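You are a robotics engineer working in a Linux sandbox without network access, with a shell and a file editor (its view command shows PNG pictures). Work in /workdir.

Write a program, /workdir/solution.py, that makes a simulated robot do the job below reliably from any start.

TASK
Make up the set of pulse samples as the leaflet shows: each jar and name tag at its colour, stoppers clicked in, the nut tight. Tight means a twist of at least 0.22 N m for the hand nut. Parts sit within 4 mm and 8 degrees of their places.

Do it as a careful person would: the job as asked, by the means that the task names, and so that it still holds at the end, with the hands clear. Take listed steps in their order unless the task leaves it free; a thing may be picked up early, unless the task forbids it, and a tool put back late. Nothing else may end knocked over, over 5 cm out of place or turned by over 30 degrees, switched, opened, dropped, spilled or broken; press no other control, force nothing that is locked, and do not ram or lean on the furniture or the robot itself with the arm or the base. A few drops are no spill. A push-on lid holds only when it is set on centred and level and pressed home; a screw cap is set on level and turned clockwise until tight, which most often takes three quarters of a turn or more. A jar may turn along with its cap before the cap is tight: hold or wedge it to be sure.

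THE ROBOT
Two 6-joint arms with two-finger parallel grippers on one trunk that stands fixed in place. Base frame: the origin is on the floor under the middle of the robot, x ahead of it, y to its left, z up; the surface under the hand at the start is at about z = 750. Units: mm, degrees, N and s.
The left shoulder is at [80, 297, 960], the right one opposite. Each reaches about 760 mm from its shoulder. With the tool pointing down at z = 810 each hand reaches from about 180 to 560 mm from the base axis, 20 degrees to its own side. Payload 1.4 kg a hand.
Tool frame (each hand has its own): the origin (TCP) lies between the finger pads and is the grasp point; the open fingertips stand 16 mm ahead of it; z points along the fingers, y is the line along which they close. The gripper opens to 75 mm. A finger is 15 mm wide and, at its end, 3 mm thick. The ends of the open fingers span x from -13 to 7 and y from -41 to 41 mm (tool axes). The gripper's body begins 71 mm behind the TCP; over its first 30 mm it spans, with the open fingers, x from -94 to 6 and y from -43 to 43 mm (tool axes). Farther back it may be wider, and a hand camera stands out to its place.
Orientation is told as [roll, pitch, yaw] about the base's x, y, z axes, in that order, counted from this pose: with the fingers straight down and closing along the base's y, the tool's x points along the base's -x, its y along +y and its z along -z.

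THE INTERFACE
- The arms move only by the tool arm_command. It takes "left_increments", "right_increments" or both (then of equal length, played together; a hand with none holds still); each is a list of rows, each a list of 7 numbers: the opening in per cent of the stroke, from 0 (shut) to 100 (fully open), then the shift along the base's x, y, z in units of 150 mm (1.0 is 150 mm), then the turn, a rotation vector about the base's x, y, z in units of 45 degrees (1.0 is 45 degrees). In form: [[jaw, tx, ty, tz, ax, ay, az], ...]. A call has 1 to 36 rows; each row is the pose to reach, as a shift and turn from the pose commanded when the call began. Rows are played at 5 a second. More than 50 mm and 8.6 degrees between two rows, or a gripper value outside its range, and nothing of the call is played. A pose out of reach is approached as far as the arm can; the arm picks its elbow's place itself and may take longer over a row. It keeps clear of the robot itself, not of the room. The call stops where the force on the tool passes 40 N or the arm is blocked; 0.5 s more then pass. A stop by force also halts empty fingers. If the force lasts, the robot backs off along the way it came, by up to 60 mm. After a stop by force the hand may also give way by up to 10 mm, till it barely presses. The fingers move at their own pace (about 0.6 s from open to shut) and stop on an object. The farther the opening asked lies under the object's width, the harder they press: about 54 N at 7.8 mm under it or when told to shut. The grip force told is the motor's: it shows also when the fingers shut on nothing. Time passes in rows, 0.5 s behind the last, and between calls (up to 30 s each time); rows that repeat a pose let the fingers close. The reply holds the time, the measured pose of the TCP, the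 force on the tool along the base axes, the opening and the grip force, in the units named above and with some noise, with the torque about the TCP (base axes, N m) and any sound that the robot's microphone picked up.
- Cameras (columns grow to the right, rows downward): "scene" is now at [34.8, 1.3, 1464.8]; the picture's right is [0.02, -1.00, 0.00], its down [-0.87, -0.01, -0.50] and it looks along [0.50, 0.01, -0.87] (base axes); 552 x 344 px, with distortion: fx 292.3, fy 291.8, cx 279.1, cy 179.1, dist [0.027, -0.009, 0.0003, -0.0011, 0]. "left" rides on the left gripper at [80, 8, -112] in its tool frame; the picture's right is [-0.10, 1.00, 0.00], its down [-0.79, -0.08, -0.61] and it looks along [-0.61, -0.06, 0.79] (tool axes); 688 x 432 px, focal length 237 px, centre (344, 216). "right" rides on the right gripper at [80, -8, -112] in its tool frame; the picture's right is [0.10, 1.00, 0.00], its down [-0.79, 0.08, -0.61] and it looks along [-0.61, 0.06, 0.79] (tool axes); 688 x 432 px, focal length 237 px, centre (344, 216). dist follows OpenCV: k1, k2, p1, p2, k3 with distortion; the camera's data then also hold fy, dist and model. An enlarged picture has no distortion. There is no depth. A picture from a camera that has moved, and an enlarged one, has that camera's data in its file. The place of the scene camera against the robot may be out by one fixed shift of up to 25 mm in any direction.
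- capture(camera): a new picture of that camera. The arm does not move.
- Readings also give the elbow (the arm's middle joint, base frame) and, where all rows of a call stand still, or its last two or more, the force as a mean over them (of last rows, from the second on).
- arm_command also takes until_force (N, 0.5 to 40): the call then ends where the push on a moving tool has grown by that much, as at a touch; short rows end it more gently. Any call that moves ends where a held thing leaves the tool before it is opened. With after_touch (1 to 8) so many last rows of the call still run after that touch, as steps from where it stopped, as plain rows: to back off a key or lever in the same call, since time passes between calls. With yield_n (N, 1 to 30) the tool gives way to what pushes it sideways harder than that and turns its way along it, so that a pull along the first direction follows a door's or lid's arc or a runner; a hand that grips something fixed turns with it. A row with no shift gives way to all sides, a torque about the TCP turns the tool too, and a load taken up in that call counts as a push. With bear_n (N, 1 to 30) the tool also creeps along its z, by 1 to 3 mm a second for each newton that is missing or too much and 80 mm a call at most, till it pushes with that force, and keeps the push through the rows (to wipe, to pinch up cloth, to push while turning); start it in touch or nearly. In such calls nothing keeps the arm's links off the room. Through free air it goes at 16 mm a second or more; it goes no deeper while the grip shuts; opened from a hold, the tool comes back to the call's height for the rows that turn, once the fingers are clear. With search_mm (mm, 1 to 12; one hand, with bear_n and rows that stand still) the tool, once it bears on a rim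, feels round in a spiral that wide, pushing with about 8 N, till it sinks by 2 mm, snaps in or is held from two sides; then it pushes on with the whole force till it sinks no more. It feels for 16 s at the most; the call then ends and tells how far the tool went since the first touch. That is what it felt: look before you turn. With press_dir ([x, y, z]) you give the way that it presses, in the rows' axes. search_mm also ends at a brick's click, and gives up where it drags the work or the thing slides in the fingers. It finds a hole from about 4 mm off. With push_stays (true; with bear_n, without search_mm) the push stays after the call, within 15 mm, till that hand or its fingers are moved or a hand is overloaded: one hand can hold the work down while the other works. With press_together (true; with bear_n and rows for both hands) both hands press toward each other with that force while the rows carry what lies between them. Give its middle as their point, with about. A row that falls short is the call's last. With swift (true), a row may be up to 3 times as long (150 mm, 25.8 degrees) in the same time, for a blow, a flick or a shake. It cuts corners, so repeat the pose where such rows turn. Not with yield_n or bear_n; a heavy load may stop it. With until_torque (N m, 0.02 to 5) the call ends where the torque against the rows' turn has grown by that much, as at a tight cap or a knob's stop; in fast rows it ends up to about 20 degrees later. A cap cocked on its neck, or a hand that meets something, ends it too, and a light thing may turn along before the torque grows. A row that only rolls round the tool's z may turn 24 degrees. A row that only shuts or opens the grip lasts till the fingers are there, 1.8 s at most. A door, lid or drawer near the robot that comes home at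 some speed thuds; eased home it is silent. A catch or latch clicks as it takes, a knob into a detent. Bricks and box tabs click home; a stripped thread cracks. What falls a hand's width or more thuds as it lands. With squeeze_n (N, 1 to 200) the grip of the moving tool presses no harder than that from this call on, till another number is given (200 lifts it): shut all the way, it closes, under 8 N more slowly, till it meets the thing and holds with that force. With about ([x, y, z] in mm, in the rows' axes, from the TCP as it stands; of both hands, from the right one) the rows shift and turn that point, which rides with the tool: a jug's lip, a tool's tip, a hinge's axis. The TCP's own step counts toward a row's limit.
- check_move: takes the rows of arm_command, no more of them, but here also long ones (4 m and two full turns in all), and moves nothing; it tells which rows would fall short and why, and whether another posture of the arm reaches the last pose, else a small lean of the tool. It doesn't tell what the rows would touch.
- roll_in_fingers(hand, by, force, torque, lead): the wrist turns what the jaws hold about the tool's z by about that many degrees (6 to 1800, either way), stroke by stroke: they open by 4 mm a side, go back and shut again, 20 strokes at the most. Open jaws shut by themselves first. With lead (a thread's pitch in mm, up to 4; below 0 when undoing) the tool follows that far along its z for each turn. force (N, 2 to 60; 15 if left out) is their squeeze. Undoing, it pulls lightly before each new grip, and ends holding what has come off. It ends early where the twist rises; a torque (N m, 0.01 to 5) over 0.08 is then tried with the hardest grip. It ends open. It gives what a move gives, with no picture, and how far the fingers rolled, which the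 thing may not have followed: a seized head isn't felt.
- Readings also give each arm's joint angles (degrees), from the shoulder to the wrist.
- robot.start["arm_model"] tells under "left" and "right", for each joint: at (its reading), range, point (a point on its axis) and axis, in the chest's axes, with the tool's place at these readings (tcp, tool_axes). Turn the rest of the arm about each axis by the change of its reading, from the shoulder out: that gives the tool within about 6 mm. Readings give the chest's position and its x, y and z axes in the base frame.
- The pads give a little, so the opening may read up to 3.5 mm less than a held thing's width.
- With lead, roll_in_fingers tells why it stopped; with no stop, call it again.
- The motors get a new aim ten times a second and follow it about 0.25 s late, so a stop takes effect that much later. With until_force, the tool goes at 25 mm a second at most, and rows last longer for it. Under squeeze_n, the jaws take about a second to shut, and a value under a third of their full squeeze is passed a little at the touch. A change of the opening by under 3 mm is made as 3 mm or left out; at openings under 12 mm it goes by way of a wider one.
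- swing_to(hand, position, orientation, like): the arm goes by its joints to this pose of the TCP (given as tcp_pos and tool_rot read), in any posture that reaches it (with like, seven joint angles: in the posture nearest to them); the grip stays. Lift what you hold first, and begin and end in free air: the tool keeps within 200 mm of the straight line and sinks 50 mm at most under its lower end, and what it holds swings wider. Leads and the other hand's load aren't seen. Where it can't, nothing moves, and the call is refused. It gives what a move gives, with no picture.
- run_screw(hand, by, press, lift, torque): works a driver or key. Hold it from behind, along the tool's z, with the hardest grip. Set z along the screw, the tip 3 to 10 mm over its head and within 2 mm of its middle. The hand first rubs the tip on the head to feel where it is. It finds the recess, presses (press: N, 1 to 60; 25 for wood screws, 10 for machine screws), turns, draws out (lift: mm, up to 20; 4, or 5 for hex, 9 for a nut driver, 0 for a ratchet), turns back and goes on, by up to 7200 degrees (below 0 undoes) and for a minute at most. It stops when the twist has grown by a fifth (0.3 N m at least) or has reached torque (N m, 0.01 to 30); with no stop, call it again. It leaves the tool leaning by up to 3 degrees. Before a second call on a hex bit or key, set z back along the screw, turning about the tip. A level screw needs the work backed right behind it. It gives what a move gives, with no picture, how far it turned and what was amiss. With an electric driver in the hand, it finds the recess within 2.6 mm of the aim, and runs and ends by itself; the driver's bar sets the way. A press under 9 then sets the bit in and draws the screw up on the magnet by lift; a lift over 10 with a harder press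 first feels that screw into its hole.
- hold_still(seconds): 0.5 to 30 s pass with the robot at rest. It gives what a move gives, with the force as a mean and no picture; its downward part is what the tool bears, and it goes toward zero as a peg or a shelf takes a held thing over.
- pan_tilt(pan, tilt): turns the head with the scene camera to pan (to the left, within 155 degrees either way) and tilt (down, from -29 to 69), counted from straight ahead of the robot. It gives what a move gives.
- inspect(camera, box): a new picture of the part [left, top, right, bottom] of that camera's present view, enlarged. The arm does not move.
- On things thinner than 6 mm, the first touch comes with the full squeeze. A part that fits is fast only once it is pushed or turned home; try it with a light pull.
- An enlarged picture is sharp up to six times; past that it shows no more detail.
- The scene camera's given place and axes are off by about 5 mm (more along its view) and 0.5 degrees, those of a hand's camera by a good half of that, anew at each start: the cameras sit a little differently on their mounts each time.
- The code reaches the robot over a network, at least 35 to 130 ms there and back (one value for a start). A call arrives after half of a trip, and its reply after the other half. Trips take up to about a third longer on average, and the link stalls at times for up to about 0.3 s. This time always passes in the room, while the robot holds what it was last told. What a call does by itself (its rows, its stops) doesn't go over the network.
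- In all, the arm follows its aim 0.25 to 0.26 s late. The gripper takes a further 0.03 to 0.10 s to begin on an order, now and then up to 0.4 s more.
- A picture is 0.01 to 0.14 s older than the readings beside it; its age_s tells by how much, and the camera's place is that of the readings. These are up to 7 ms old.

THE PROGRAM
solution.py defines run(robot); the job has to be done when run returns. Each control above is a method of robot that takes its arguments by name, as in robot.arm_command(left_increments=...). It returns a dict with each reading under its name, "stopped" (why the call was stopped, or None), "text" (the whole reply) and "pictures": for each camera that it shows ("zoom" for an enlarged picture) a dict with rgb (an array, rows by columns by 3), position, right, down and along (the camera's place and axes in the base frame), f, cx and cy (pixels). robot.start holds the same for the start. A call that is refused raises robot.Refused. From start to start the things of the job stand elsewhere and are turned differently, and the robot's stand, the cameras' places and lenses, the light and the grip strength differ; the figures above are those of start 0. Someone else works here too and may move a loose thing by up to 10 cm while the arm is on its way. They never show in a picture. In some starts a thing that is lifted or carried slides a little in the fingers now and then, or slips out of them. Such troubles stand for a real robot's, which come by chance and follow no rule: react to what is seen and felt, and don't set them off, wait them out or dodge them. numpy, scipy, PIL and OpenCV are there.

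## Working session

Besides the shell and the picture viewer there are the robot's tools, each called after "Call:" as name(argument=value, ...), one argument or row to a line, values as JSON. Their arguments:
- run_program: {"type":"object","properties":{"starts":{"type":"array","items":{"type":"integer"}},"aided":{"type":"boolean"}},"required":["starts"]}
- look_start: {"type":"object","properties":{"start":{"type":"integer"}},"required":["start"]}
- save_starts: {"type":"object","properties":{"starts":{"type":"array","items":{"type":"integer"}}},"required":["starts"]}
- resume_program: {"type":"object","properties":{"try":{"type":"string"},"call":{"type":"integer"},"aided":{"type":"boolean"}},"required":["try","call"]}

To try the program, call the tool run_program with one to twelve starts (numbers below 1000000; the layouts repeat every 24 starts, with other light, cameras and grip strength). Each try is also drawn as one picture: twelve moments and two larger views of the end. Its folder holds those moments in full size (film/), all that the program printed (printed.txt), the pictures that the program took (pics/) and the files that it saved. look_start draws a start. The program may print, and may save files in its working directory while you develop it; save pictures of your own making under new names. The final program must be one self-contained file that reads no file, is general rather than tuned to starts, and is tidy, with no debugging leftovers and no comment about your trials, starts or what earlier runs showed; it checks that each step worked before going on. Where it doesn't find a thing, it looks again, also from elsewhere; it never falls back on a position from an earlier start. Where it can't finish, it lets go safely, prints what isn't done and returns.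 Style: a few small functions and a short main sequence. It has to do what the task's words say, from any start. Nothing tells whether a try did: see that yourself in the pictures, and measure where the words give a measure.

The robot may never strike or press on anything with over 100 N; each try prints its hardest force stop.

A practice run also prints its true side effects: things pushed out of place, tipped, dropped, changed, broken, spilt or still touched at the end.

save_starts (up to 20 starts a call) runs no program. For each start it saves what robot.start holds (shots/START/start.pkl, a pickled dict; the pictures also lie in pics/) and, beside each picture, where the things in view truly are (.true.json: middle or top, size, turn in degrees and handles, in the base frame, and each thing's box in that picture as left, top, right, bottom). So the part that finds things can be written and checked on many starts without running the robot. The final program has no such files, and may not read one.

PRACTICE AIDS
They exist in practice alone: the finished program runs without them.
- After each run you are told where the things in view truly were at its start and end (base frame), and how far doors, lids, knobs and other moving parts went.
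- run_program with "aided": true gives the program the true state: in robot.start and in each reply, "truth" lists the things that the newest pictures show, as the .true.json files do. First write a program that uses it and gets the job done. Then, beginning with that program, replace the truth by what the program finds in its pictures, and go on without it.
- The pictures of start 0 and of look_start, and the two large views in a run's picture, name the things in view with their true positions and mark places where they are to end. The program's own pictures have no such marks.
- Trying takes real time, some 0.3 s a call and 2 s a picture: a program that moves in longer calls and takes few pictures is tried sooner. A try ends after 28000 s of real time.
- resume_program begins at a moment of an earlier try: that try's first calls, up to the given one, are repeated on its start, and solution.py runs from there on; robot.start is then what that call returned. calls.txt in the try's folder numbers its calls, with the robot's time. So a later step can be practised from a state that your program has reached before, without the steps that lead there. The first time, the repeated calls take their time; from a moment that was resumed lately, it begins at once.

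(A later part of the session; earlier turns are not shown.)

```bash
cd /workdir && cat src/c_arm.py src/d_scene.py src/e_bench.py
```

```text
# ---------------------------------------------------------------- an arm

class Arm:
    """One arm: its chain of joints, the errors of that chain, and moves that allow for the joints' friction."""

    JOINTS = [0, 1, 3, 4, 5, 6]
    # How far off each may be: base shift and turn, joint zeros, tool shift and turn, and the joints' play.
    DOUBT = np.r_[25, 25, 10, np.radians([0.6, 1.2, 0.1, 3, 1, 1, 3, 3, 3]), 1, 1, 1,
                  np.radians([0.3, 0.3, 0.3] + [0.04] * 6)]
    PLAY = np.radians([0.14, 0.04, 0.03, 0.06, 0.07, 0.09])
    SAG = np.radians([0, 0.37, 0, 0.72, 0, 0])  # how far each link droops when it is held out level
    STIFFNESS = np.array([80, 80, 80, 10, 10, 10]) * 1e3  # N mm / rad
    WRIST = np.array([0, 0, 0, 1, 1, 1])

    def __init__(self, robot, name):
        self.robot, self.name, self.side = robot, name, 1 if name == "left" else -1
        model = robot.start["arm_model"][name]
        chest = frame(robot.start["chest axes"], robot.start["chest position"])
        self.zero = np.radians(model["at"])[self.JOINTS]
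        self.limits = np.radians(np.add(model["range"], [3, -3]))[self.JOINTS]
        self.points = apply(chest, model["point"])[self.JOINTS]
        axes = np.array(model["axis"])[self.JOINTS] @ chest[:3, :3].T
        self.axes = axes / np.linalg.norm(axes, axis=1)[:, None]
        self.home = chest @ frame(model["tool_axes"], model["tcp"])
        self.read_mount = inverse(self.home) @ camera_pose(robot.start["pictures"][name])
        self.mount = self.read_mount
        self.errors, self.sightings = np.zeros(len(self.DOUBT)), []
        self.friction = np.radians([[0.45, 1.2, 1.0, 0.75, 0.65, 0.65], [0.45, 1.5, 1.2, 0.7, 0.65, 0.65]])
        self.way, self.jaw, self.parked, self.balance = np.zeros(6), 100.0, False, 0.0
        self.part, self.held = None, np.eye(4)  # the part in the hand, and its pose in the tool's frame
        self.heard, self.failures = "", []  # the sounds of this carry; the tool's poses at which a step has failed
        self.note(robot.start)
        self.aim = self.joints

    def chain(self, joints):
        """The pose that the robot reads at these joint angles, and its Jacobian."""
        link, axes, points = np.eye(4), [], []
        for axis, point, angle in zip(self.axes, self.points, joints - self.zero):
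            axes.append(link[:3, :3] @ axis)
            points.append(apply(link, point))
            step = pose(turn=axis * angle)
            step[:3, 3] = point - step[:3, :3] @ point
            link = link @ step
        link = link @ self.home
        return link, np.r_[np.cross(axes, link[:3, 3] - np.array(points)).T, np.transpose(axes)]

    def corrections(self, errors, way):
        shoulder = pose(self.points[0])
        return (shoulder @ pose(errors[:3], errors[3:6]) @ inverse(shoulder),
                errors[6:12] - (self.PLAY + errors[18:]) * way, pose(errors[12:15], errors[15:18]))

    def sag(self, joints):
        return self.SAG * np.sin(np.cumsum(joints) - joints[0])

    def tool(self, joints=None, way=None, errors=None):
        """Where the tool truly is, as far as the calibration knows."""
        joints = self.joints if joints is None else joints
        base, zeros, flange = self.corrections(self.errors if errors is None else errors,
                                               self.way if way is None else way)
        return base @ self.chain(joints + zeros + self.sag(joints))[0] @ flange

    def solve(self, goal, joints=None):
        """The joint readings that bring the tool truly to a pose, and how far they fall short (mm)."""
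        base, zeros, flange = self.corrections(self.errors, self.way)
        if joints is None:
            joints = np.r_[-self.side * self.heading(goal[:3, 3]), np.radians([45, 65, 55, 90, 0])]
        goal, weight = inverse(base) @ goal @ inverse(flange), np.repeat([1, 200], 3)
        for _ in range(25):
            now, jacobian = self.chain(joints + zeros + self.sag(joints))
            error, jacobian = gap(now, goal) * weight, jacobian * weight[:, None]
            if np.abs(error).max() < 0.005:
                break
            step = np.linalg.solve(jacobian.T @ jacobian + 4 * np.eye(6), jacobian.T @ error)
            joints = np.clip(joints + step / max(1, np.abs(step).max() / 0.5), *self.limits.T)
        return joints, np.abs(error).max()

    def nearest(self, goal):
        """This pose, drawn toward the shoulder as far as it takes to bring it well within reach."""
        for _ in range(12):
            joints, short = self.solve(goal)
            if short < 0.1 and joints[2] > 22 * DEG:
                break
            heading = self.heading(goal[:3, 3])
            goal = at(-8 * np.cos(heading), -8 * np.sin(heading)) @ goal
        return goal

    def heading(self, point):
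        return np.arctan2(point[1] - self.points[0, 1], point[0] - self.points[0, 0])

    def note(self, reply):
        """Takes in the readings of a reply."""
        joints = np.radians(reply[self.name + "_joint angles"])[self.JOINTS]
        read, jacobian = self.chain(joints)
        self.joints = joints + np.linalg.pinv(jacobian[:3]) @ (reply[self.name + "_tcp_pos"] - read[:3, 3])
        self.width = reply[self.name + "_width"]
        self.heard += str(reply.get("heard") or "")

    def play(self, commands, jaws=None, **options):
        """Plays commanded joint angles, one row each, and returns the last reply."""
        rows, last = [], self.aim
        for joints, jaw in zip(commands, jaws or [self.jaw] * len(commands)):
            step = gap(self.chain(last)[0], self.chain(joints)[0])
            count = int(max(np.linalg.norm(step[:3]) / 44, np.linalg.norm(step[3:]) / (8.2 * DEG))) + 1
            rows += [(last + (joints - last) * (k + 1) / count, jaw) for k in range(count)]
            last = joints
        self.parked = False
        for first in range(0, len(rows), 36):
            start, units = self.chain(self.aim)[0], np.repeat([150, 45 * DEG], 3)
            steps = [[float(jaw), *(gap(start, self.chain(joints)[0]) / units).tolist()]
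                     for joints, jaw in rows[first:first + 36]]
            reply = self.robot.arm_command(**{self.name + "_increments": steps}, **options)
            self.note(reply)
            self.aim, self.jaw = rows[first:first + 36][-1]
            if reply["stopped"] or "out of reach" in reply["text"]:
                self.swing(self.tool(), self.joints)
                if "until_torque" not in options:
                    raise Trouble(f"a move of the {self.name} arm fell short: {reply['stopped'] or 'out of reach'}")
                break
        return reply

    def shifts(self, joints):
        """How the turn of each joint shifts the part in the hand, or else the tool."""
        tool, jacobian = self.chain(joints)
        return jacobian[:3] + np.cross(jacobian[3:].T, tool[:3, :3] @ self.held[:3, 3]).T

    def bearing(self, joints, push=0.0):
        """The command at which the arm rests at these joint angles, carries its load and pushes down (N)."""
        load = self.part.weight if self.part else 0.0
        return (joints + (self.friction[0] - self.friction[1]) / 2 * (1 - self.WRIST)
                + self.shifts(joints)[2] * (load - push) / self.STIFFNESS)

    def follow(self, path, hold=4, free=True, **options):
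        """Leads the joints along a path, each commanded ahead by what its friction will take."""
        commands, last, push = [], self.joints, np.zeros(6)
        for joints in path:
            push = np.clip(push + (joints - last) / (0.08 * DEG), -1, 1)
            self.way = np.clip(self.way + (joints - last) / self.PLAY, -1, 1)
            commands.append(self.bearing(joints) + push * self.friction.mean(0))
            last = joints
        before = self.joints
        reply = self.play(commands + commands[-1:] * hold, **options)
        if free and hold >= 3 and not reply["stopped"]:
            short = np.clip((last - self.joints) * push, -0.6 * DEG, 0.6 * DEG) * (np.abs(last - before) > 0.4 * DEG)
            self.friction = np.maximum(self.friction + 0.2 * short * [push == 1, push == -1], 0.1 * DEG)
        return reply

    def route(self, goals, pace):
        """Joint angles along straight lines through the goals, easing in and out of each."""
        path, start, joints = [], self.tool(), self.joints
        for goal in goals:
            step = gap(start, goal)
            turn = np.abs(self.solve(goal, joints)[0] - joints).max()
            count = int(max(np.linalg.norm(step[:3]), 5 * max(turn, np.linalg.norm(step[3:])) / DEG) / pace) + 1
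            for share in np.arange(1, count + 1) / count:
                eased = 0.5 * share + 0.25 * (1 - np.cos(np.pi * share))
                joints, short = self.solve(moved(start, step * eased), joints)
                path.append(joints)
            path += [joints] * (2 if goal is not goals[-1] else 0)
            if short > 8:
                raise Trouble(f"the {self.name} arm cannot reach {goal[:3, 3].round()}")
            start = goal
        return path

    def move(self, *goals, pace=25.0, **options):
        """Takes the tool through these poses, by about pace mm a row."""
        return self.follow(self.route(goals, pace), **options)

    def rock(self, command, strength=2.0, rows=18):
        """Rocks the wrist round a command, less and less, which frees it of its friction."""
        wave = np.sign(np.sin((np.arange(rows)[:, None] + [0, 0, 0, 0.5, 1.5, 0.5]) * np.pi / 2))
        size = np.linspace(strength, 0.5, rows)[:, None] * self.friction.mean(0) * self.WRIST
        self.way = self.way * (1 - self.WRIST)
        self.play([*(command + wave * size), command])

    def dip(self, joints):
        """The turn of the shoulder that lowers the tool by a millimetre, and the shift that this gives."""
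        shift = self.shifts(joints)[:, 1]
        return np.eye(6)[1] / -shift[2], shift / -shift[2]

    def sink(self, depth):
        """Lowers the tool by the shoulder alone, which keeps it on a known path."""
        turn = self.dip(self.joints)[0]
        command = self.bearing(self.joints + turn * depth) + np.sign(turn) * self.friction.mean(0)
        step = (command - self.aim) * (1 - self.WRIST)
        self.play([self.aim + step * min(k / 7, 1) for k in range(2, 11)])

    def over(self, goal):
        """How far the held part, or else the tool, is over a pose."""
        return (self.tool() @ self.held)[2, 3] - goal[2, 3]

    def miss(self, goal):
        """The shift (x, y) and turn by which the shoulder alone would miss a pose with the held part or the tool."""
        error = gap(self.tool() @ self.held, goal)
        return np.r_[(error[:3] + self.dip(self.joints)[1] * error[2])[:2], error[5]]

    def nudge(self, miss):
        """The turns of the wrist that make up for a miss, with that of the shoulder that keeps the height."""
        shifts, (turn, slope) = self.shifts(self.joints)[:, 3:], self.dip(self.joints)
        step = np.linalg.solve(np.r_[(shifts + np.outer(slope, shifts[2]))[:2], self.chain(self.joints)[1][5:, 3:]], miss)
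        return np.r_[0, 0, 0, step] + turn * (shifts[2] @ step)

    def trim(self, goal, within, angle=3.0):
        """Turns the wrist till the miss of a pose is small."""
        command = self.bearing(self.joints)
        for k in range(4):
            miss = self.miss(goal)
            DEBUG(f'      trim {k} {miss[:2]} {self.over(goal):.1f} {miss[2]/DEG:.2f}')
            if np.linalg.norm(miss[:2]) < within and abs(miss[2]) < angle * DEG:
                break
            command = command + self.nudge(miss) * self.WRIST * (0.8 if k else 1)
            self.rock(command)

    def descend(self, goal, within):
        """Sinks to the height of a pose, asking for more each time that friction leaves it short."""
        extra = 0.0
        for _ in range(3):
            if self.over(goal) > within:
                self.sink(self.over(goal) + extra)
                extra += 0.7 * self.over(goal)
                DEBUG(f'      descend {self.over(goal):.1f}')

    def press(self, force):
        """Pushes straight down with a force (N) on what the hand bears on, and eases off again."""
        return self.play([self.bearing(self.joints, force * share) for share in (0.25, 0.5, 0.75, 1, 1, 1, 1, 0.5, 0.1)])

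    def open_to(self, width, **options):
        """Sets the fingers to an opening (mm) while the arm stays where it is."""
        return self.play([self.bearing(self.joints)] * 4, [np.clip(width / 0.75, 0, 100)] * 4, **options)

    def swing(self, goal, like=None):
        """A quick move through free air, after which the commanded pose is known again."""
        joints = self.solve(goal, like)[0]
        command = self.chain(joints)[0]
        self.note(self.robot.swing_to(hand=self.name, position=command[:3, 3].tolist(),
                                      orientation=to_angles(command).tolist(),
                                      like=np.insert(joints / DEG, 2, 0).tolist()))
        self.aim, self.parked = joints, False

    def park(self):
        """Takes the hand up and out to its side, clear of the work and of the scene camera's view."""
        if not self.parked:
            here = self.tool()
            if here[2, 3] < 910:
                self.move(self.nearest(raised(here, 920 - here[2, 3])), hold=0)
            self.swing(pointing((60, 500 * self.side, 990), 85 * DEG * self.side, 0))
            self.parked = True

    def look(self, point=None, zoom=1.0):
        """A picture from the hand camera, enlarged around a point if one is given."""
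        if point is None:
            picture = self.robot.capture(camera=self.name)["pictures"][self.name]
            self.balance = balance_of(picture)
        else:
            picture = enlarge(self.robot, self.name, apply(inverse(self.tool() @ self.mount), point), zoom)
        read, jacobian = self.chain(self.joints)
        self.joints = self.joints + np.linalg.solve(jacobian, gap(read, camera_pose(picture) @ inverse(self.read_mount)))
        return View(picture, self.tool() @ self.mount, self.balance, self.tool(), self.width)

    def find_fingers(self):
        """Learns where the camera sits from its picture of the open fingers; True if they were clear."""
        view = self.look(apply(self.tool(), (0, 0, -10)), 2.6)
        bare = View(view.lens, self.read_mount)
        guess = np.eye(4)
        for reaches in ((26, 18, 12), (8, 5, 3, 3)):
            guess, share, _ = fit(bare, finger_outline(), guess, (6, 6, 6, 0.2, 0.2, 0.2), reaches)
        if share > 0.6:
            self.mount = inverse(guess) @ self.read_mount
        return share > 0.6

    def learn(self, camera):
        """Fits the arm's errors anew, with one more true pose of its camera."""
        self.sightings.append((self.joints, self.way, camera))

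        def misfit(errors):
            gaps = [gap(self.tool(joints, way, errors) @ self.mount, seen) for joints, way, seen in self.sightings]
            return np.r_[(gaps / np.repeat([0.7, 0.17 * DEG], 3)).ravel(), errors / self.DOUBT]

        self.errors = least_squares(misfit, self.errors, x_scale=self.DOUBT, max_nfev=8).x


def calibrate(arm, tray):
    """Looks at the tray from a range of postures and learns the arm's errors from it."""
    # The tool's place before the tray's middle (x, y to the arm's side, z), its heading, tilt and lean.
    stands = ((-110, 140, 170, 0, 0, 0), (-60, 200, 135, -35, 5, 12), (-110, 30, 130, 0, 20, -15),
              (-20, 40, 150, -35, 25, 0), (-150, 190, 120, 10, -8, -12), (-10, 170, 125, -50, 12, -10),
              (-70, -20, 125, 20, 22, 12), (-70, 120, 115, 25, 10, 0))
    fingers, arm.sightings = False, []
    for x, y, z, heading, tilt, lean in stands:
        place = apply(tray, (x, y * arm.side, z))
        goal = pointing(place, heading * DEG * arm.side, tilt * DEG) @ pose(turn=(lean * DEG * arm.side, 0, 0))
        if arm.solve(goal)[1] > 0.1:
            continue
        if not fingers:
            arm.swing(goal)
            arm.open_to(75)
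            fingers = arm.find_fingers()
            arm.jaw = 0
        arm.move(goal, hold=5)
        view = arm.look()
        guess = swivel(view, TRAY, tray, 9 if not arm.sightings else 3)
        seen, share, count = fit(view, TRAY, guess, (30, 30, 30, 6, 6, 6), (8, 6, 4, 3, 2, 2))
        if share > 0.55 and count > 200:
            arm.learn(tray @ inverse(seen) @ view.camera)
    arm.park()
    if not fingers or len(arm.sightings) < 4:
        raise Trouble(f"the {arm.name} hand camera cannot make out its fingers and the tray")


# ---------------------------------------------------------------- the scene camera

def table_grid(height, step):
    """Points of a level grid over the whole work area."""
    xs, ys = np.arange(190, 830, step), np.arange(-720, 760, step)
    return np.stack(np.broadcast_arrays(xs[:, None], ys[None], float(height)), -1)


def patches(view, mask, height):
    """The patches of a mask, laid onto a level plane; each is a list of points, the largest comes first."""
    grid = table_grid(height, 2.0)
    laid = (view.sample(view.pixels(grid), mask.astype(np.float32)) > 0.5) & view.shows(grid)
    laid = cv2.morphologyEx(laid.astype(np.uint8), cv2.MORPH_CLOSE, np.ones((3, 3)))
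    rims = sorted(cv2.findContours(laid, cv2.RETR_EXTERNAL, cv2.CHAIN_APPROX_NONE)[0], key=cv2.contourArea)
    return [grid[cv2.drawContours(0 * laid, [rim], 0, 1, -1) > 0][:, :2] for rim in rims[:-4:-1] if len(rim) > 60]


def lengthwise(patch, height):
    """The pose in the middle of a long patch, with y along it."""
    across = np.linalg.eigh(np.cov(patch.T))[1][:, 0]
    return at(*patch.mean(0), height, np.arctan2(across[1] * np.sign(across[0]), abs(across[0])))


def clearest(views, point):
    """The view that has this point nearest to its middle."""
    return min(views, key=lambda view: np.abs(2 * view.pixels(point) / view.image.shape[1::-1] - 1).max())


def hunt(views, part, free):
    """The best place for a part on the free cells of the table's grid, and its score."""
    grid = table_grid(TABLE + part.foot + 0.7 * part.height, 4.0)
    share = np.max([view.sample(view.pixels(grid), view.face(part.colour)) * view.shows(grid) for view in views], 0)
    share = cv2.GaussianBlur(share * free, (0, 0), 2.0)
    found = [(None, 0.0)]
    for point in grid[(share > 0.2) & (share == cv2.dilate(share, np.ones((9, 9))))]:
        where, score = part.find(clearest(views, point), at(*point[:2], TABLE + part.foot), 28)
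        cell = np.clip(np.round((where[:2, 3] - grid[0, 0, :2]) / 4).astype(int), 0, np.array(free.shape) - 1)
        found.append((where, score * free[tuple(cell)]))
    return max(found, key=lambda entry: entry[1])


def table_top(view):
    """Which cells of the table's grid lie on the mat."""
    grid = table_grid(TABLE, 4.0)
    mat = np.linalg.norm(tint(view.image) - tint(shade("mat")), axis=-1) < 0.06
    hull = cv2.convexHull(((patches(view, mat, TABLE)[0] - grid[0, 0, :2])[:, ::-1] / 4).astype(np.int32))
    return cv2.erode(cv2.fillConvexPoly(np.zeros(grid.shape[:2], np.uint8), hull, 1), np.ones((5, 5))) > 0


def leaflet(view, tray):
    """The leaflet as an obstacle: a wall over the front edge of the white patch behind the tray."""
    paper = (view.face("white") > 0.3) & (view.image.mean(-1) > shade("mat").mean() + 0.15)
    for patch in patches(view, paper, TABLE):
        if len(patch) > 2000 and abs(patch[:, 1].mean() - tray[1, 3]) < 350 and patch[:, 0].mean() > tray[0, 3]:
            hull = cv2.convexHull(patch.astype(np.float32))[:, 0]
            edges = np.stack([hull, np.roll(hull, 1, 0)], 1)
            front = max(edges, key=lambda e: abs(e[0, 1] - e[1, 1]) * (e[:, 0].mean() < patch[:, 0].mean()))
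            wall = lengthwise(np.linspace(*front, 3), TABLE)
            places = apply(inverse(wall), np.c_[patch, 0 * patch[:, 0]])
            sides = np.percentile(places[places[:, 0] < 25, 1], [0, 100])
            return [solid(wall @ at(100, sides.mean()), 100, np.ptp(sides) / 2, 0, 330)]
    return []


class Head:
    """The scene camera, with the error of its given pose as far as the tray reveals it."""

    def __init__(self, robot):
        self.robot = robot
        self.shift, self.twist, self.balance = np.eye(4), np.eye(4), 0.0
        self.camera = camera_pose(robot.start["pictures"]["scene"])

    def look(self, point=None, zoom=1.0):
        if point is None:
            picture = self.robot.capture(camera="scene")["pictures"]["scene"]
            self.balance = balance_of(picture)
        else:
            picture = enlarge(self.robot, "scene", apply(inverse(self.camera), point), zoom)
        self.camera = self.shift @ camera_pose(picture) @ self.twist
        return View(picture, self.camera, self.balance)

    def find_tray(self, last):
        """The tray's pose, from the long wood-coloured patch and then from its rings and slots."""
        view = self.look()
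        wood = patches(view, tint(view.image) @ np.float32([1, 0, -1]) > 0.45, TRAY_TOP)
        guesses = [lengthwise(patch, TRAY_TOP) @ at(16, -8) for patch in wood]
        for guess in guesses if last is None else [last, *guesses]:
            view = self.look(guess[:3, 3], 2.6)
            if last is None:
                guess, spread = swivel(view, TRAY, guess, 3), (30, 30, 20, 0.4, 0.4, 5)
            else:
                guess, spread = shuffle(view, TRAY, guess), (10, 10, 0.1, 0.01, 0.01, 3)
            seen, share, _ = fit(view, TRAY, guess, spread, (6, 4, 3, 2, 2))
            if share > (0.45 if last is None else 0.25):
                return seen
        return None

    def align(self, seen):
        """Takes the tray as level and at its true height, which corrects the camera; returns its pose."""
        tray = at(*seen[:2, 3], TRAY_TOP, yaw_of(seen))
        given = inverse(self.shift) @ self.camera @ inverse(self.twist)
        self.camera = tray @ inverse(seen) @ self.camera
        self.shift = pose(self.camera[:3, 3] - given[:3, 3])
        self.twist = inverse(self.shift @ given) @ self.camera
        return tray


# ---------------------------------------------------------------- the bench

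class Bench:
    """The robot and all that it knows about the things before it."""

    def __init__(self, robot):
        self.robot, self.head = robot, Head(robot)
        self.arms = [Arm(robot, "left"), Arm(robot, "right")]
        self.jars = [Jar(f"{c} jar", c, at(0, y, POCKET_FLOOR)) for c, y in POCKET_Y.items()]
        self.stoppers = [Stopper(f"stopper of the {jar.name}", "white", raised(jar.home, 53)) for jar in self.jars]
        self.tags = [Tag(f"{c} name tag", c, at(SLOT_X, y, SLOT_FLOOR)) for c, y in POCKET_Y.items()]
        self.bar, self.nut = Bar("keeper bar", "brown", at(z=BAR_TOP - 10)), Nut("hand nut", "black", at(z=BAR_TOP + 8))
        self.parts = [*self.jars, *self.stoppers, *self.tags, self.bar, self.nut]
        self.tray, self.table, self.fixtures, self.tight = None, None, [], False

    def solids(self, *without):
        """All obstacles but the table and these parts."""
        result = [solid(self.tray @ at(x=-13), 48, 222, 0, 0), solid(self.tray, 0, 0, 8, 54),
                  solid(self.tray, 0, 0, 4, 82), solid(at(), 182, 435, 0, 875),
                  *(solid(at(*arm.points[0]), 0, 0, 60, 200) for arm in self.arms), *self.fixtures]
        for part in self.parts:
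            part = part.fallen or part
            if part.pose is not None and part not in without:
                result += part.solids(part.pose)
        return np.array(result)

    def on_tray(self, where):
        x, y, _ = apply(inverse(self.tray), where[:3, 3])
        return -61 < x < 35 and abs(y) < 222

    def free(self, margin):
        """Which cells of the table's grid have this much room round them."""
        grid = table_grid(0, 4.0)
        return self.table & (distances(self.solids(), grid.reshape(-1, 3)).min(1).reshape(grid.shape[:2]) > margin)

    def survey(self):
        """Clears the scene camera's view and finds the tray and the parts."""
        for arm in self.arms:
            arm.park()
        seen = self.head.find_tray(self.tray)
        if seen is None:
            raise Trouble("the tray is not to be seen")
        first = self.tray is None
        self.tray = self.head.align(seen) if first else seen
        wide = self.head.look()
        if first:
            self.table, self.fixtures = table_top(wide), leaflet(wide, self.tray)
        views = [self.head.look(np.array([x, y, TABLE]), 2.6) for x in (320, 600) for y in (430, 0, -430)]
        for part in self.parts:
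            part.fallen = None
            if part.done:
                part.pose = self.tray @ part.home
            elif part.pose is not None:
                where, score = part.find(clearest(views, part.pose[:3, 3]), part.pose, 6)
                part.pose = where if score > part.clear else None
        self.search([wide], views)

    def look_around(self):
        """Looks for lost parts from other sides, with the hand cameras."""
        for arm in self.arms:
            views = []
            for x, y, heading in ((330, 480, 10), (420, 300, -10), (360, 100, -25)):
                arm.swing(pointing((x, y * arm.side, 980), heading * DEG * arm.side, -10 * DEG))
                views.append(arm.look())
            arm.park()
            self.search(views, views)

    def lost(self):
        return [part for part in self.parts if part.pose is None and not part.fallen]

    def search(self, wide_views, views):
        """Searches the whole table in these views for the parts whose place is not known."""
        for part in sorted(self.lost(), key=lambda p: (p.rank, p.colour in ("black", "white"), p.colour)):
            if part is self.bar:
                guesses = [lengthwise(patch, TABLE + part.foot) for wide in wide_views
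                           for patch in patches(wide, wide.face("brown") > 0.4, TABLE + 22)]
                found = [part.find(clearest(views, guess[:3, 3]), guess, 14) for guess in guesses]
                where, score = max([(None, 0.0), *found], key=lambda entry: entry[1])
            else:
                where, score = hunt(views, part, self.free(part.room))
            DEBUG('   search', part.name, round(score, 2), None if where is None else where[:3, 3])
            if part in self.jars and score < 0.5:
                fallen = FallenJar(part)
                fallen.pose, more = hunt(views, fallen, self.free(fallen.room))
                DEBUG('   search', fallen.name, round(more, 2), None if fallen.pose is None else (fallen.pose[:3, 3], yaw_of(fallen.pose) / DEG))
                part.fallen = fallen if more > max(score + 0.1, fallen.clear) else None
            if score > part.clear and not part.fallen:
                part.pose = where
                self.fixtures += part.stand(where)
```

```bash
cd /workdir && cat src/f_plan.py src/g_carry.py src/h_nut.py src/i_main.py
```

```text
# ---------------------------------------------------------------- planning

def gripper_points(opening):
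    """Points on the outside of the fingers, the gripper's body and its camera, in the tool's frame."""
    points = [(x, side * (opening / 2 + thickness), z) for z in np.linspace(-60, 16, 20) for side in (1, -1)
              for x in np.linspace(max(finger_back(z), -94), 6, int((6 - finger_back(z)) / 9) + 2)
              for thickness in (0, finger_thickness(z))]
    points += [(x, y, -62) for x in np.linspace(-94, 6, 9) for y in np.linspace(-45, 45, 9)]
    points += [(x, y, z) for x in (-94, 8) for y in np.linspace(-45, 45, 7) for z in (-85, -110, -135)]
    points += [(x, y, z) for x, z in ((25, -122), (45, -120), (68, -117), (80, -110), (91, -103), (106, -123))
               for y in (-22, -8, 8, 22)]
    return np.array(points)


def strain(arm, tool):
    """How awkward a pose is for the arm; infinite where it, or the air over it, is out of reach."""
    joints, short = arm.solve(tool)
    if short > 0.1 or (np.minimum(joints - arm.limits[:, 0], arm.limits[:, 1] - joints) < 2 * DEG).any():
        return np.inf
    above, short = arm.solve(raised(tool, max(25, 865 - tool[2, 3])), joints)
    elbow = min(joints[2], above[2] + 10 * DEG) / DEG
    if short > 0.1 or elbow < 22:
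        return np.inf
    repeats = sum(np.abs(gap(tool, failed) / np.repeat([15, 12 * DEG], 3)).max() < 1 for failed in arm.failures)
    return max(45 - elbow, 0) ** 2 / 80 + (joints[5] / DEG / 60) ** 2 + 6 * repeats


def crowding(solids, points):
    """The cost of how near these points come to the obstacles and the table; infinite if they touch."""
    room = np.r_[distances(solids, points).min(0), points[:, 2].min() - TABLE + 0.5]
    return np.inf if room.min() < 1 else (np.maximum(8 - room, 0) ** 2).sum() / 5


def stance(arm, part, grip, where, solids, points):
    """The cost of holding a part at a pose, and that pose; a round part that stands is turned as suits best."""
    best, free = (np.inf, where), part.round or where[2, 2] < 0.5
    near = solids[distances(solids, np.array([[*where[:2, 3], 0]]))[0] < 200]
    near = near if len(near) else solids[:1]
    facing = arm.heading(where[:3, 3]) - yaw_of(where @ grip @ DOWN)
    sightline = np.linspace(arm.mount[:3, 3], (0, 0, PAD), 14)[:-2]
    for turn in (0, 15, -15, 30, -30, 45, -45, 60, -60, 80, -80, 100, -100) if free else (0,):
        turned = moved(where, np.r_[np.zeros(5), free * (facing + turn * DEG)])
        cost = crowding(near, apply(turned @ grip, points))
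        cost += 3 * (distances(near, apply(turned @ grip, sightline)).min() < 0)
        if cost + (turn / 70) ** 2 < best[0]:
            best = min(best, (cost + strain(arm, turned @ grip), turned), key=lambda entry: entry[0])
    return best


def best_carry(bench, part, start, goal, limit=np.inf):
    """The cheapest way to take a part from one pose to another: (cost, arm, grip, start, goal), or None."""
    solids, points, best = bench.solids(part), gripper_points(part.width + 2 * part.play), None
    for arm in bench.arms:
        for cost, grip in part.grips(arm.side):
            cost, ends = cost * (part.fussy if bench.on_tray(goal) else 1), []
            for where in (goal, start):
                if cost < limit:
                    more, turned = stance(arm, part, grip, where, solids, points)
                    cost, ends = cost + more, [turned] + ends
            if cost < limit:
                limit, best = cost, (cost, arm, grip, *ends)
    return best


def free_spot(bench, x, y):
    """The roomy place on the table that is nearest to a point."""
    spots = table_grid(TABLE, 4.0)[bench.free(60)]
    return at(*spots[np.linalg.norm(spots[:, :2] - (x, y), axis=1).argmin()])


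def rests(bench, part):
    """Places where a part may be set down between two holds."""
    if isinstance(part, Tag):
        slots = [bench.tray @ tag.home for tag in bench.tags]
        return [slot for slot in slots if distances(bench.solids(), raised(slot, 20)[None, :3, 3]).min() > 3]
    if isinstance(part, FallenJar):
        spot = free_spot(bench, 350, np.copysign(350, part.pose[1, 3]))
        return [spot @ at(z=part.foot, yaw=yaw * DEG) for yaw in range(0, 360, 30)]
    return [free_spot(bench, 300, 0), free_spot(bench, 330, np.clip(part.pose[1, 3], -150, 150))] if part.round else []


def plan(bench, part):
    """The next carry for a part: to its place or, where that is awkward, to a rest on the way; None if there is none.

    The place for a fallen jar is one on the table, upright.
    """
    goal = bench.tray @ part.home
    if isinstance(part, FallenJar):
        goal = free_spot(bench, 480, np.copysign(430, part.pose[1, 3])) @ inverse(part.lie)
    best = best_carry(bench, part, part.pose, goal)
    limit = best[0] - RELAY_COST if best else np.inf
    for rest in rests(bench, part) if limit > 0 else []:
        if np.linalg.norm(gap(rest, part.pose)[:2]) > 50 and np.linalg.norm(gap(rest, goal)[:3]) > 5:
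            first = best_carry(bench, part, part.pose, rest, limit)
            second = first and best_carry(bench, part, rest, goal, limit - first[0])
            if second:
                limit, best = first[0] + second[0], first
    return best and best[1:]


# ---------------------------------------------------------------- carrying

def travel(bench, arm, goal, opening=0.0):
    """Takes the tool up, across and down to a pose, no higher than the things under its way call for."""
    for other in bench.arms:
        if other is not arm:
            other.park()
    if arm.parked:
        arm.swing(arm.nearest(raised(goal, 950 - goal[2, 3])))
    points, solids, start = gripper_points(max(opening, arm.width))[::2], bench.solids(), arm.tool()
    if arm.part:
        points, solids = np.r_[points, apply(arm.held, arm.part.underside())], bench.solids(arm.part)
    step, level = gap(start, goal) * [1, 1, 0, 1, 1, 1], min(start[2, 3], goal[2, 3])
    for share in np.linspace(0, 1, int(np.linalg.norm(step[:2]) / 15 + np.linalg.norm(step[3:]) / 0.15) + 2):
        spots = apply(moved(start, share * step), points)
        tops = np.where(distances(solids, spots * [1, 1, 0]) < 14, solids[:, -1], TABLE)
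        level = max(level, start[2, 3] + (np.where(tops > 900, TABLE, tops).max(1) - spots[:, 2]).max() + 26)
    ways = [arm.nearest(raised(end, level - end[2, 3])) for end in (start, goal) if level > end[2, 3] + 2]
    arm.jaw = arm.jaw if arm.part else min(opening / 0.75, 100)
    arm.move(*ways, goal)


def close_up(bench, arm, point, zoom, *subjects):
    """An enlarged picture from a hand camera, which knows what may stand before these parts."""
    view = arm.look(point, zoom)
    view.mind(bench.solids(*subjects), point)
    return view


def sight(bench, arm, part, where, reach, otherwise=None):
    """Where the hand camera sees a standing part, within reach of where it is thought to be."""
    view = close_up(bench, arm, apply(where, (0, 0, part.height / 2)), part.zoom, part)
    seen, share = part.spot(view, where, reach)
    if share < 0.55 and otherwise is None:
        raise Trouble(f"the {part.name} is not where it was")
    return seen if share >= 0.55 else otherwise


def check_hold(arm, view):
    """Measures the held part's pose in the tool's frame anew, allowing for a slide between the fingers."""
    part, guess, pads = arm.part, view.tool @ arm.held, view.tool @ at(z=PAD)
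    yaw, seen, share = 0.01 if part.round else 3, guess, 0.0
    if part.steady:
        seen, share = part.locate(view, guess, (0.5, 0.5, 0.5, 0.4, 0.1, yaw), guess[None], held=True)
        ray = (guess[:3, 3] - view.eye) / np.linalg.norm(guess[:3, 3] - view.eye)
        seen[:3, 3] -= ray * (ray @ gap(guess, seen)[:3])
    if share < 0.7:
        poses = around(pads, span(12, 2), (0,), span(12, 2), [(0, turn * DEG, 0) for turn in span(15, 3)])
        slid, more = part.locate(view, guess, (3, 1, 3, 1, 3, yaw), poses @ inverse(pads) @ guess, held=True)
        if more > share + 0.1:
            seen, share = slid, more
    if share < 0.45 or arm.width < part.width - 6:
        raise Trouble(f"the {part.name} is not in the hand")
    arm.held = inverse(view.tool) @ seen


def take_hold(bench, arm, part, grip, start):
    """Lowers the open fingers round a part and shuts them; returns where the part was seen."""
    over = part.height + 12 - apply(grip, (6, 0, 16))[2]
    travel(bench, arm, withdrawn(start @ grip, over), part.width + 2 * part.play)
    start = part.pose = sight(bench, arm, part, start, 12)
    for _ in range(3):
        if np.linalg.norm(gap(arm.tool(), withdrawn(start @ grip, over))[:2]) > 3:
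            arm.move(withdrawn(start @ grip, over - 4), pace=10, hold=2)
        arm.move(withdrawn(start @ grip, 1.5), pace=8)
        arm.trim(start @ grip, 2)
        arm.descend(start @ grip, part.leeway)
        start = part.pose = sight(bench, arm, part, start, 6, start)
        DEBUG("   at grip", gap(start @ grip, arm.tool())[:3])
        if np.linalg.norm(gap(start @ grip, arm.tool())[:2]) < 5 and arm.over(start @ grip) < part.leeway + 2:
            shut(arm, part)
            return start
        arm.move(withdrawn(arm.tool(), over - arm.over(start @ grip)), pace=8, hold=2)
    raise Trouble(f"the fingers do not get down round the {part.name}")


def shut(arm, part):
    arm.open_to(0)
    if not -5 < arm.width - part.width < 3.5:
        raise Trouble(f"the fingers have not got the {part.name} (opening {arm.width} mm)")


def pick(bench, arm, part, grip, start):
    """Takes hold of a part and lifts it clear."""
    start = take_hold(bench, arm, part, grip, start)
    arm.part, arm.held = part, inverse(arm.tool()) @ start
    arm.held[1, 3] -= apply(arm.held, apply(grip, (0, 0, PAD)))[1]
    arm.move(raised(arm.tool(), 22), pace=7, hold=0)


def take_aim(bench, arm, goal):
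    """Looks at the held part and at its place in one picture, and returns where that place is seen."""
    part = arm.part
    jar = bench.jars[bench.stoppers.index(part)] if part in bench.stoppers else None
    middle = apply(arm.tool() @ arm.held, np.array([0, 0, -5]) - np.array(part.stand_off) / 2)
    view = close_up(bench, arm, middle, part.aim_zoom, part, jar)
    check_hold(arm, view)
    if not bench.on_tray(goal):
        return goal
    tray, _, count = fit(view, TRAY, bench.tray, (3, 3, 1, 0.15, 0.15, 0.5), (12, 8, 5, 3, 2))
    DEBUG("   tray", gap(bench.tray, tray) / np.repeat([1, DEG], 3), count)
    if count < 40:
        raise Trouble("the tray is not where it was")
    goal = tray @ inverse(bench.tray) @ goal
    if jar:
        guess = raised(goal, -53)
        seen, share = jar.locate(view, guess, (2, 2, 0.02, 0.1, 0.1, 0.01), around(guess, span(2, 1), span(2, 1)))
        if share > 0.45:
            goal = at(*gap(guess, seen)[:3]) @ goal
    return goal


def hover(arm, mouth):
    """The tool's pose from which the shoulder alone takes the held part down to a pose."""
    joints = arm.solve(mouth @ inverse(arm.held))[0]
    return arm.tool(joints - 8 * arm.dip(joints)[0])


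def enter(arm, mouth):
    """Lines the held part up with the mouth of its place and lowers it in, rocking it on the rim; True if it went in."""
    arm.trim(mouth, 0.6, angle=3 if arm.part.round else 0.5)
    depth = max(3, arm.part.entry / 6)
    arm.sink(arm.over(mouth) + 2 * depth)
    DEBUG('   sunk', gap(mouth, arm.tool() @ arm.held)[:3], arm.miss(mouth)[:2])
    command = arm.aim + (arm.bearing(arm.joints, 2) - arm.bearing(arm.joints)) * arm.WRIST
    for _ in range(3):
        if arm.over(mouth) < -depth:
            break
        arm.rock(command, 3.5, 24)
        DEBUG('   rocked', gap(mouth, arm.tool() @ arm.held)[:3], arm.miss(mouth)[:2])
        command = command + arm.nudge(arm.miss(mouth)) + arm.dip(arm.joints)[0]
    return arm.over(mouth) < -depth


def seat(arm, goal, within):
    """Lowers the held part onto its seat, rocking it where it sticks; True if it got there."""
    for depth in (3, 6, 9):
        path = arm.route([raised(goal, -depth) @ inverse(arm.held)], 4)
        arm.follow(path, free=False)
        DEBUG('   lowered', gap(goal, arm.tool() @ arm.held)[:3])
        if arm.over(goal) > within:
            arm.rock(np.where(arm.WRIST, arm.bearing(path[-1]), arm.aim), 2.5, 14)
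            DEBUG('   rocked', gap(goal, arm.tool() @ arm.held)[:3])
        if arm.over(goal) < within:
            return True
    return False


def click(arm):
    """Presses the held stopper harder and harder; True once it is heard to snap in."""
    for force in (14, 20, 26, 32):
        if "snap" not in arm.heard:
            arm.press(force)
            DEBUG('   pressed', force, arm.heard, arm.tool()[:3, 3])
    return "snap" in arm.heard


def let_go(arm, part):
    """Opens the fingers round a part and lifts them clear of it."""
    arm.part, arm.held = None, np.eye(4)
    arm.open_to(part.width + 2 * part.play)
    arm.move(arm.nearest(withdrawn(arm.tool(), part.height + 12 - part.waist)), pace=9, hold=2)


def put(bench, arm, goal):
    """Carries the held part to a pose and works it into its seat there; returns where that seat is seen."""
    part = arm.part
    entry, stand_off = (part.entry, part.stand_off) if part.foot or bench.on_tray(goal) else (0, (0, 0, 0))
    travel(bench, arm, hover(arm, raised(goal, entry) @ at(*stand_off)))
    for ahead, aside in ((0, 0), (0, 0), (-1.5, 0), (1.5, 0), (-3, 0), (0, 2), (0, -2)):
        aim = take_aim(bench, arm, goal)
        mouth = at(*apply(at(yaw=arm.heading(aim[:3, 3])), (ahead - part.creep, aside, entry))) @ aim
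        error = gap(arm.tool(), hover(arm, mouth))
        DEBUG('   hover error', error[:3], error[3:] / DEG)
        if np.linalg.norm(error[:3]) > 6 or np.linalg.norm(error[3:5]) > 2.5 * DEG:
            arm.move(hover(arm, mouth), pace=8)
        seated = (not entry or enter(arm, mouth)) and seat(arm, aim, part.slack)
        if seated and (not (isinstance(part, Stopper) and entry) or click(arm)) or "snap" in arm.heard:
            return aim
        arm.move(raised(arm.tool(), 4 - arm.over(mouth)), hover(arm, raised(aim, entry) @ at(*stand_off)), pace=6)
    raise Trouble(f"the {part.name} does not go in")


def carry(bench, part, arm, grip, start, goal):
    """Takes a part to a pose and checks that it stands there; where that fails, the part is put back."""
    DEBUG(part.name, arm.name, 'tilt', round(np.degrees(np.arccos(-grip[2, 2]))), start[:3, 3], '->', goal[:3, 3])
    arm.heard = ""
    try:
        pick(bench, arm, part, grip, start)
        part.pose = put(bench, arm, goal)
    except (Trouble, bench.robot.Refused) as trouble:
        DEBUG("FAILED", trouble)
        arm.failures.append((goal if arm.part else start) @ grip)
        if arm.part and arm.width > part.width - 6 and "snap" not in arm.heard:
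            put(bench, arm, part.pose)
        raise
    finally:
        part.done = "snap" in arm.heard
        let_go(arm, part)
    if isinstance(part, FallenJar) and goal[2, 2] < 0.5:
        part, upright = part.jar, part.pose @ part.lie
        part.fallen, part.pose = None, at(*upright[:3, 3], arm.heading(upright[:3, 3]))
    if not part.done:
        part.pose = seen = sight(bench, arm, part, part.pose, 4 if bench.on_tray(goal) else 10)
        DEBUG("   rests", gap(bench.tray @ part.home if bench.on_tray(goal) else goal, seen)[:3])
        part.done = np.linalg.norm(gap(bench.tray @ part.home, seen)[:3]) < 7


# ---------------------------------------------------------------- tightening

def sweep(arm, grip, where):
    """The headings, in clockwise order, from which an arm can hold the nut on its post."""
    headings = arm.heading(where[:3, 3]) + np.radians(range(90, -91, -10))
    return [heading for heading in headings if strain(arm, at(*where[:3, 3], heading) @ grip) < 9]


def wind(arm, grip, where, heading, step, **options):
    """Takes the tool round the upright axis of a pose to a heading, by step degrees a row."""
    first, path, joints = yaw_of(arm.tool() @ inverse(grip)), [], arm.joints
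    for turn in np.linspace(first, heading, int(abs(heading - first) / (step * DEG)) + 2)[1:]:
        joints = arm.solve(at(*where[:3, 3], turn) @ grip, joints)[0]
        path.append(joints)
    return arm.follow(path, **options)


def wring(arm, grip, where, first):
    """Turns on in small steps from a heading; True once the wrist reads a twist well over the one asked for."""
    for heading in first - np.radians(range(6, 60, 3)):
        twist = wind(arm, grip, where, heading, 1, free=False)[arm.name + "_wrist_torque"][2]
        DEBUG('   wring', round((first - heading) / DEG), twist)
        if twist > 2.3 * TIGHT:
            return True
    return False


def run_down(bench, arm, grip, first, last):
    """Turns the nut stroke by stroke; True once it sits on the bar and is tight."""
    nut, resisted, tight = bench.nut, False, False
    where = take_hold(bench, arm, nut, grip, at(*nut.pose[:3, 3], first))
    for _ in range(int(3600 * DEG / (first - last)) + 4):
        if resisted:
            tight, resisted = wring(arm, grip, where, first), False
        else:
            resisted = wind(arm, grip, raised(where, -1), last, 8, free=False, until_torque=1.5 * TIGHT)["stopped"]
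        where = raised(where, PITCH * (yaw_of(arm.tool() @ inverse(grip)) - first) / (360 * DEG))
        DEBUG('   stroke', round(yaw_of(arm.tool() @ inverse(grip)) / DEG), [0], gap(where, arm.tool() @ inverse(grip))[:3])
        arm.open_to(nut.width + 2 * nut.play)
        wind(arm, grip, raised(where, 1), first, 8)
        view = close_up(bench, arm, apply(where, (0, 0, nut.height / 2)), nut.zoom, nut)
        seen, share = nut.locate(view, where, (0.5, 0.5, 3, 1, 1, 0.01), around(where, zs=span(4, 1)))
        if share > 0.5:
            where = raised(where, 0.6 * gap(where, seen)[2])
        nut.home = at(z=where[2, 3] - TRAY_TOP)
        DEBUG('   height', where[2, 3] - TRAY_TOP - BAR_TOP)
        if tight:
            return where[2, 3] < TRAY_TOP + BAR_TOP + 3
        shut(arm, nut)
    return False


def tighten(bench):
    """Screws the nut down with the arm that can turn it farthest."""
    grip = bench.nut.grip(15)
    arm, headings = max(((arm, sweep(arm, grip, bench.nut.pose)) for arm in bench.arms), key=lambda entry: len(entry[1]))
    if len(headings) < 4:
        raise Trouble("no hand can turn the nut")
    try:
        if not run_down(bench, arm, grip, headings[0], headings[-1]):
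            raise Trouble("the nut does not get tight")
    finally:
        let_go(arm, bench.nut)
    bench.tight = True


# ---------------------------------------------------------------- the job

def prepare(bench):
    """Finds the tray and the parts, and calibrates both arms."""
    bench.survey()
    tray = bench.tray
    for arm in bench.arms:
        calibrate(arm, tray)
    bench.survey()
    if np.linalg.norm(gap(tray, bench.tray)[:3]) > 4:
        raise Trouble("the tray has been moved")


def line_up(bench, parts):
    """The parts still to be fitted, round ones the nearest first; the stoppers, all alike, are dealt out in that order."""
    def remoteness(where):
        return np.inf if where is None else min(np.linalg.norm(where[:2, 3] - arm.points[0, :2]) for arm in bench.arms)

    todo = [part for part in parts if not part.done]
    if parts is bench.stoppers:
        for part, where in zip(todo[::-1], sorted((part.pose for part in todo), key=remoteness)):
            part.pose = where
    return sorted(todo, key=lambda part: remoteness(part.pose) if part.round else 0)


def fit_next(bench, parts):
    """Fits the first of these parts that a hand can get at, by way of rests where need be."""
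    if bench.lost():
        bench.look_around()
    for part in line_up(bench, parts):
        for _ in range(5):
            thing = part.fallen or part
            way = thing.pose is not None and plan(bench, thing)
            if not way:
                break
            carry(bench, thing, *way)
            if part.done:
                return
    raise Trouble("not found or not in reach: " + ", ".join(part.name for part in parts if not part.done))


def persist(bench, step, *arguments):
    """Does a step; after a failure it looks over the bench anew and tries again."""
    for attempt in range(6):
        try:
            if attempt:
                bench.survey()
            return step(bench, *arguments)
        except (Trouble, bench.robot.Refused) as trouble:
            print("Setback:", trouble)
            DEBUG("SETBACK", trouble)
    raise Trouble("too many setbacks")


def assemble(bench):
    for parts in (bench.jars, bench.stoppers, bench.tags, [bench.bar], [bench.nut]):
        while not all(part.done for part in parts):
            persist(bench, fit_next, parts)
    persist(bench, tighten)


def run(robot):
    bench = Bench(robot)
    try:
        persist(bench, prepare)
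        assemble(bench)
    except Trouble:
        print("Not done:", ", ".join([part.name for part in bench.parts if not part.done] + ["tightening the nut"]))
    for arm in bench.arms:
        with suppress(Trouble, robot.Refused):
            arm.park()
```

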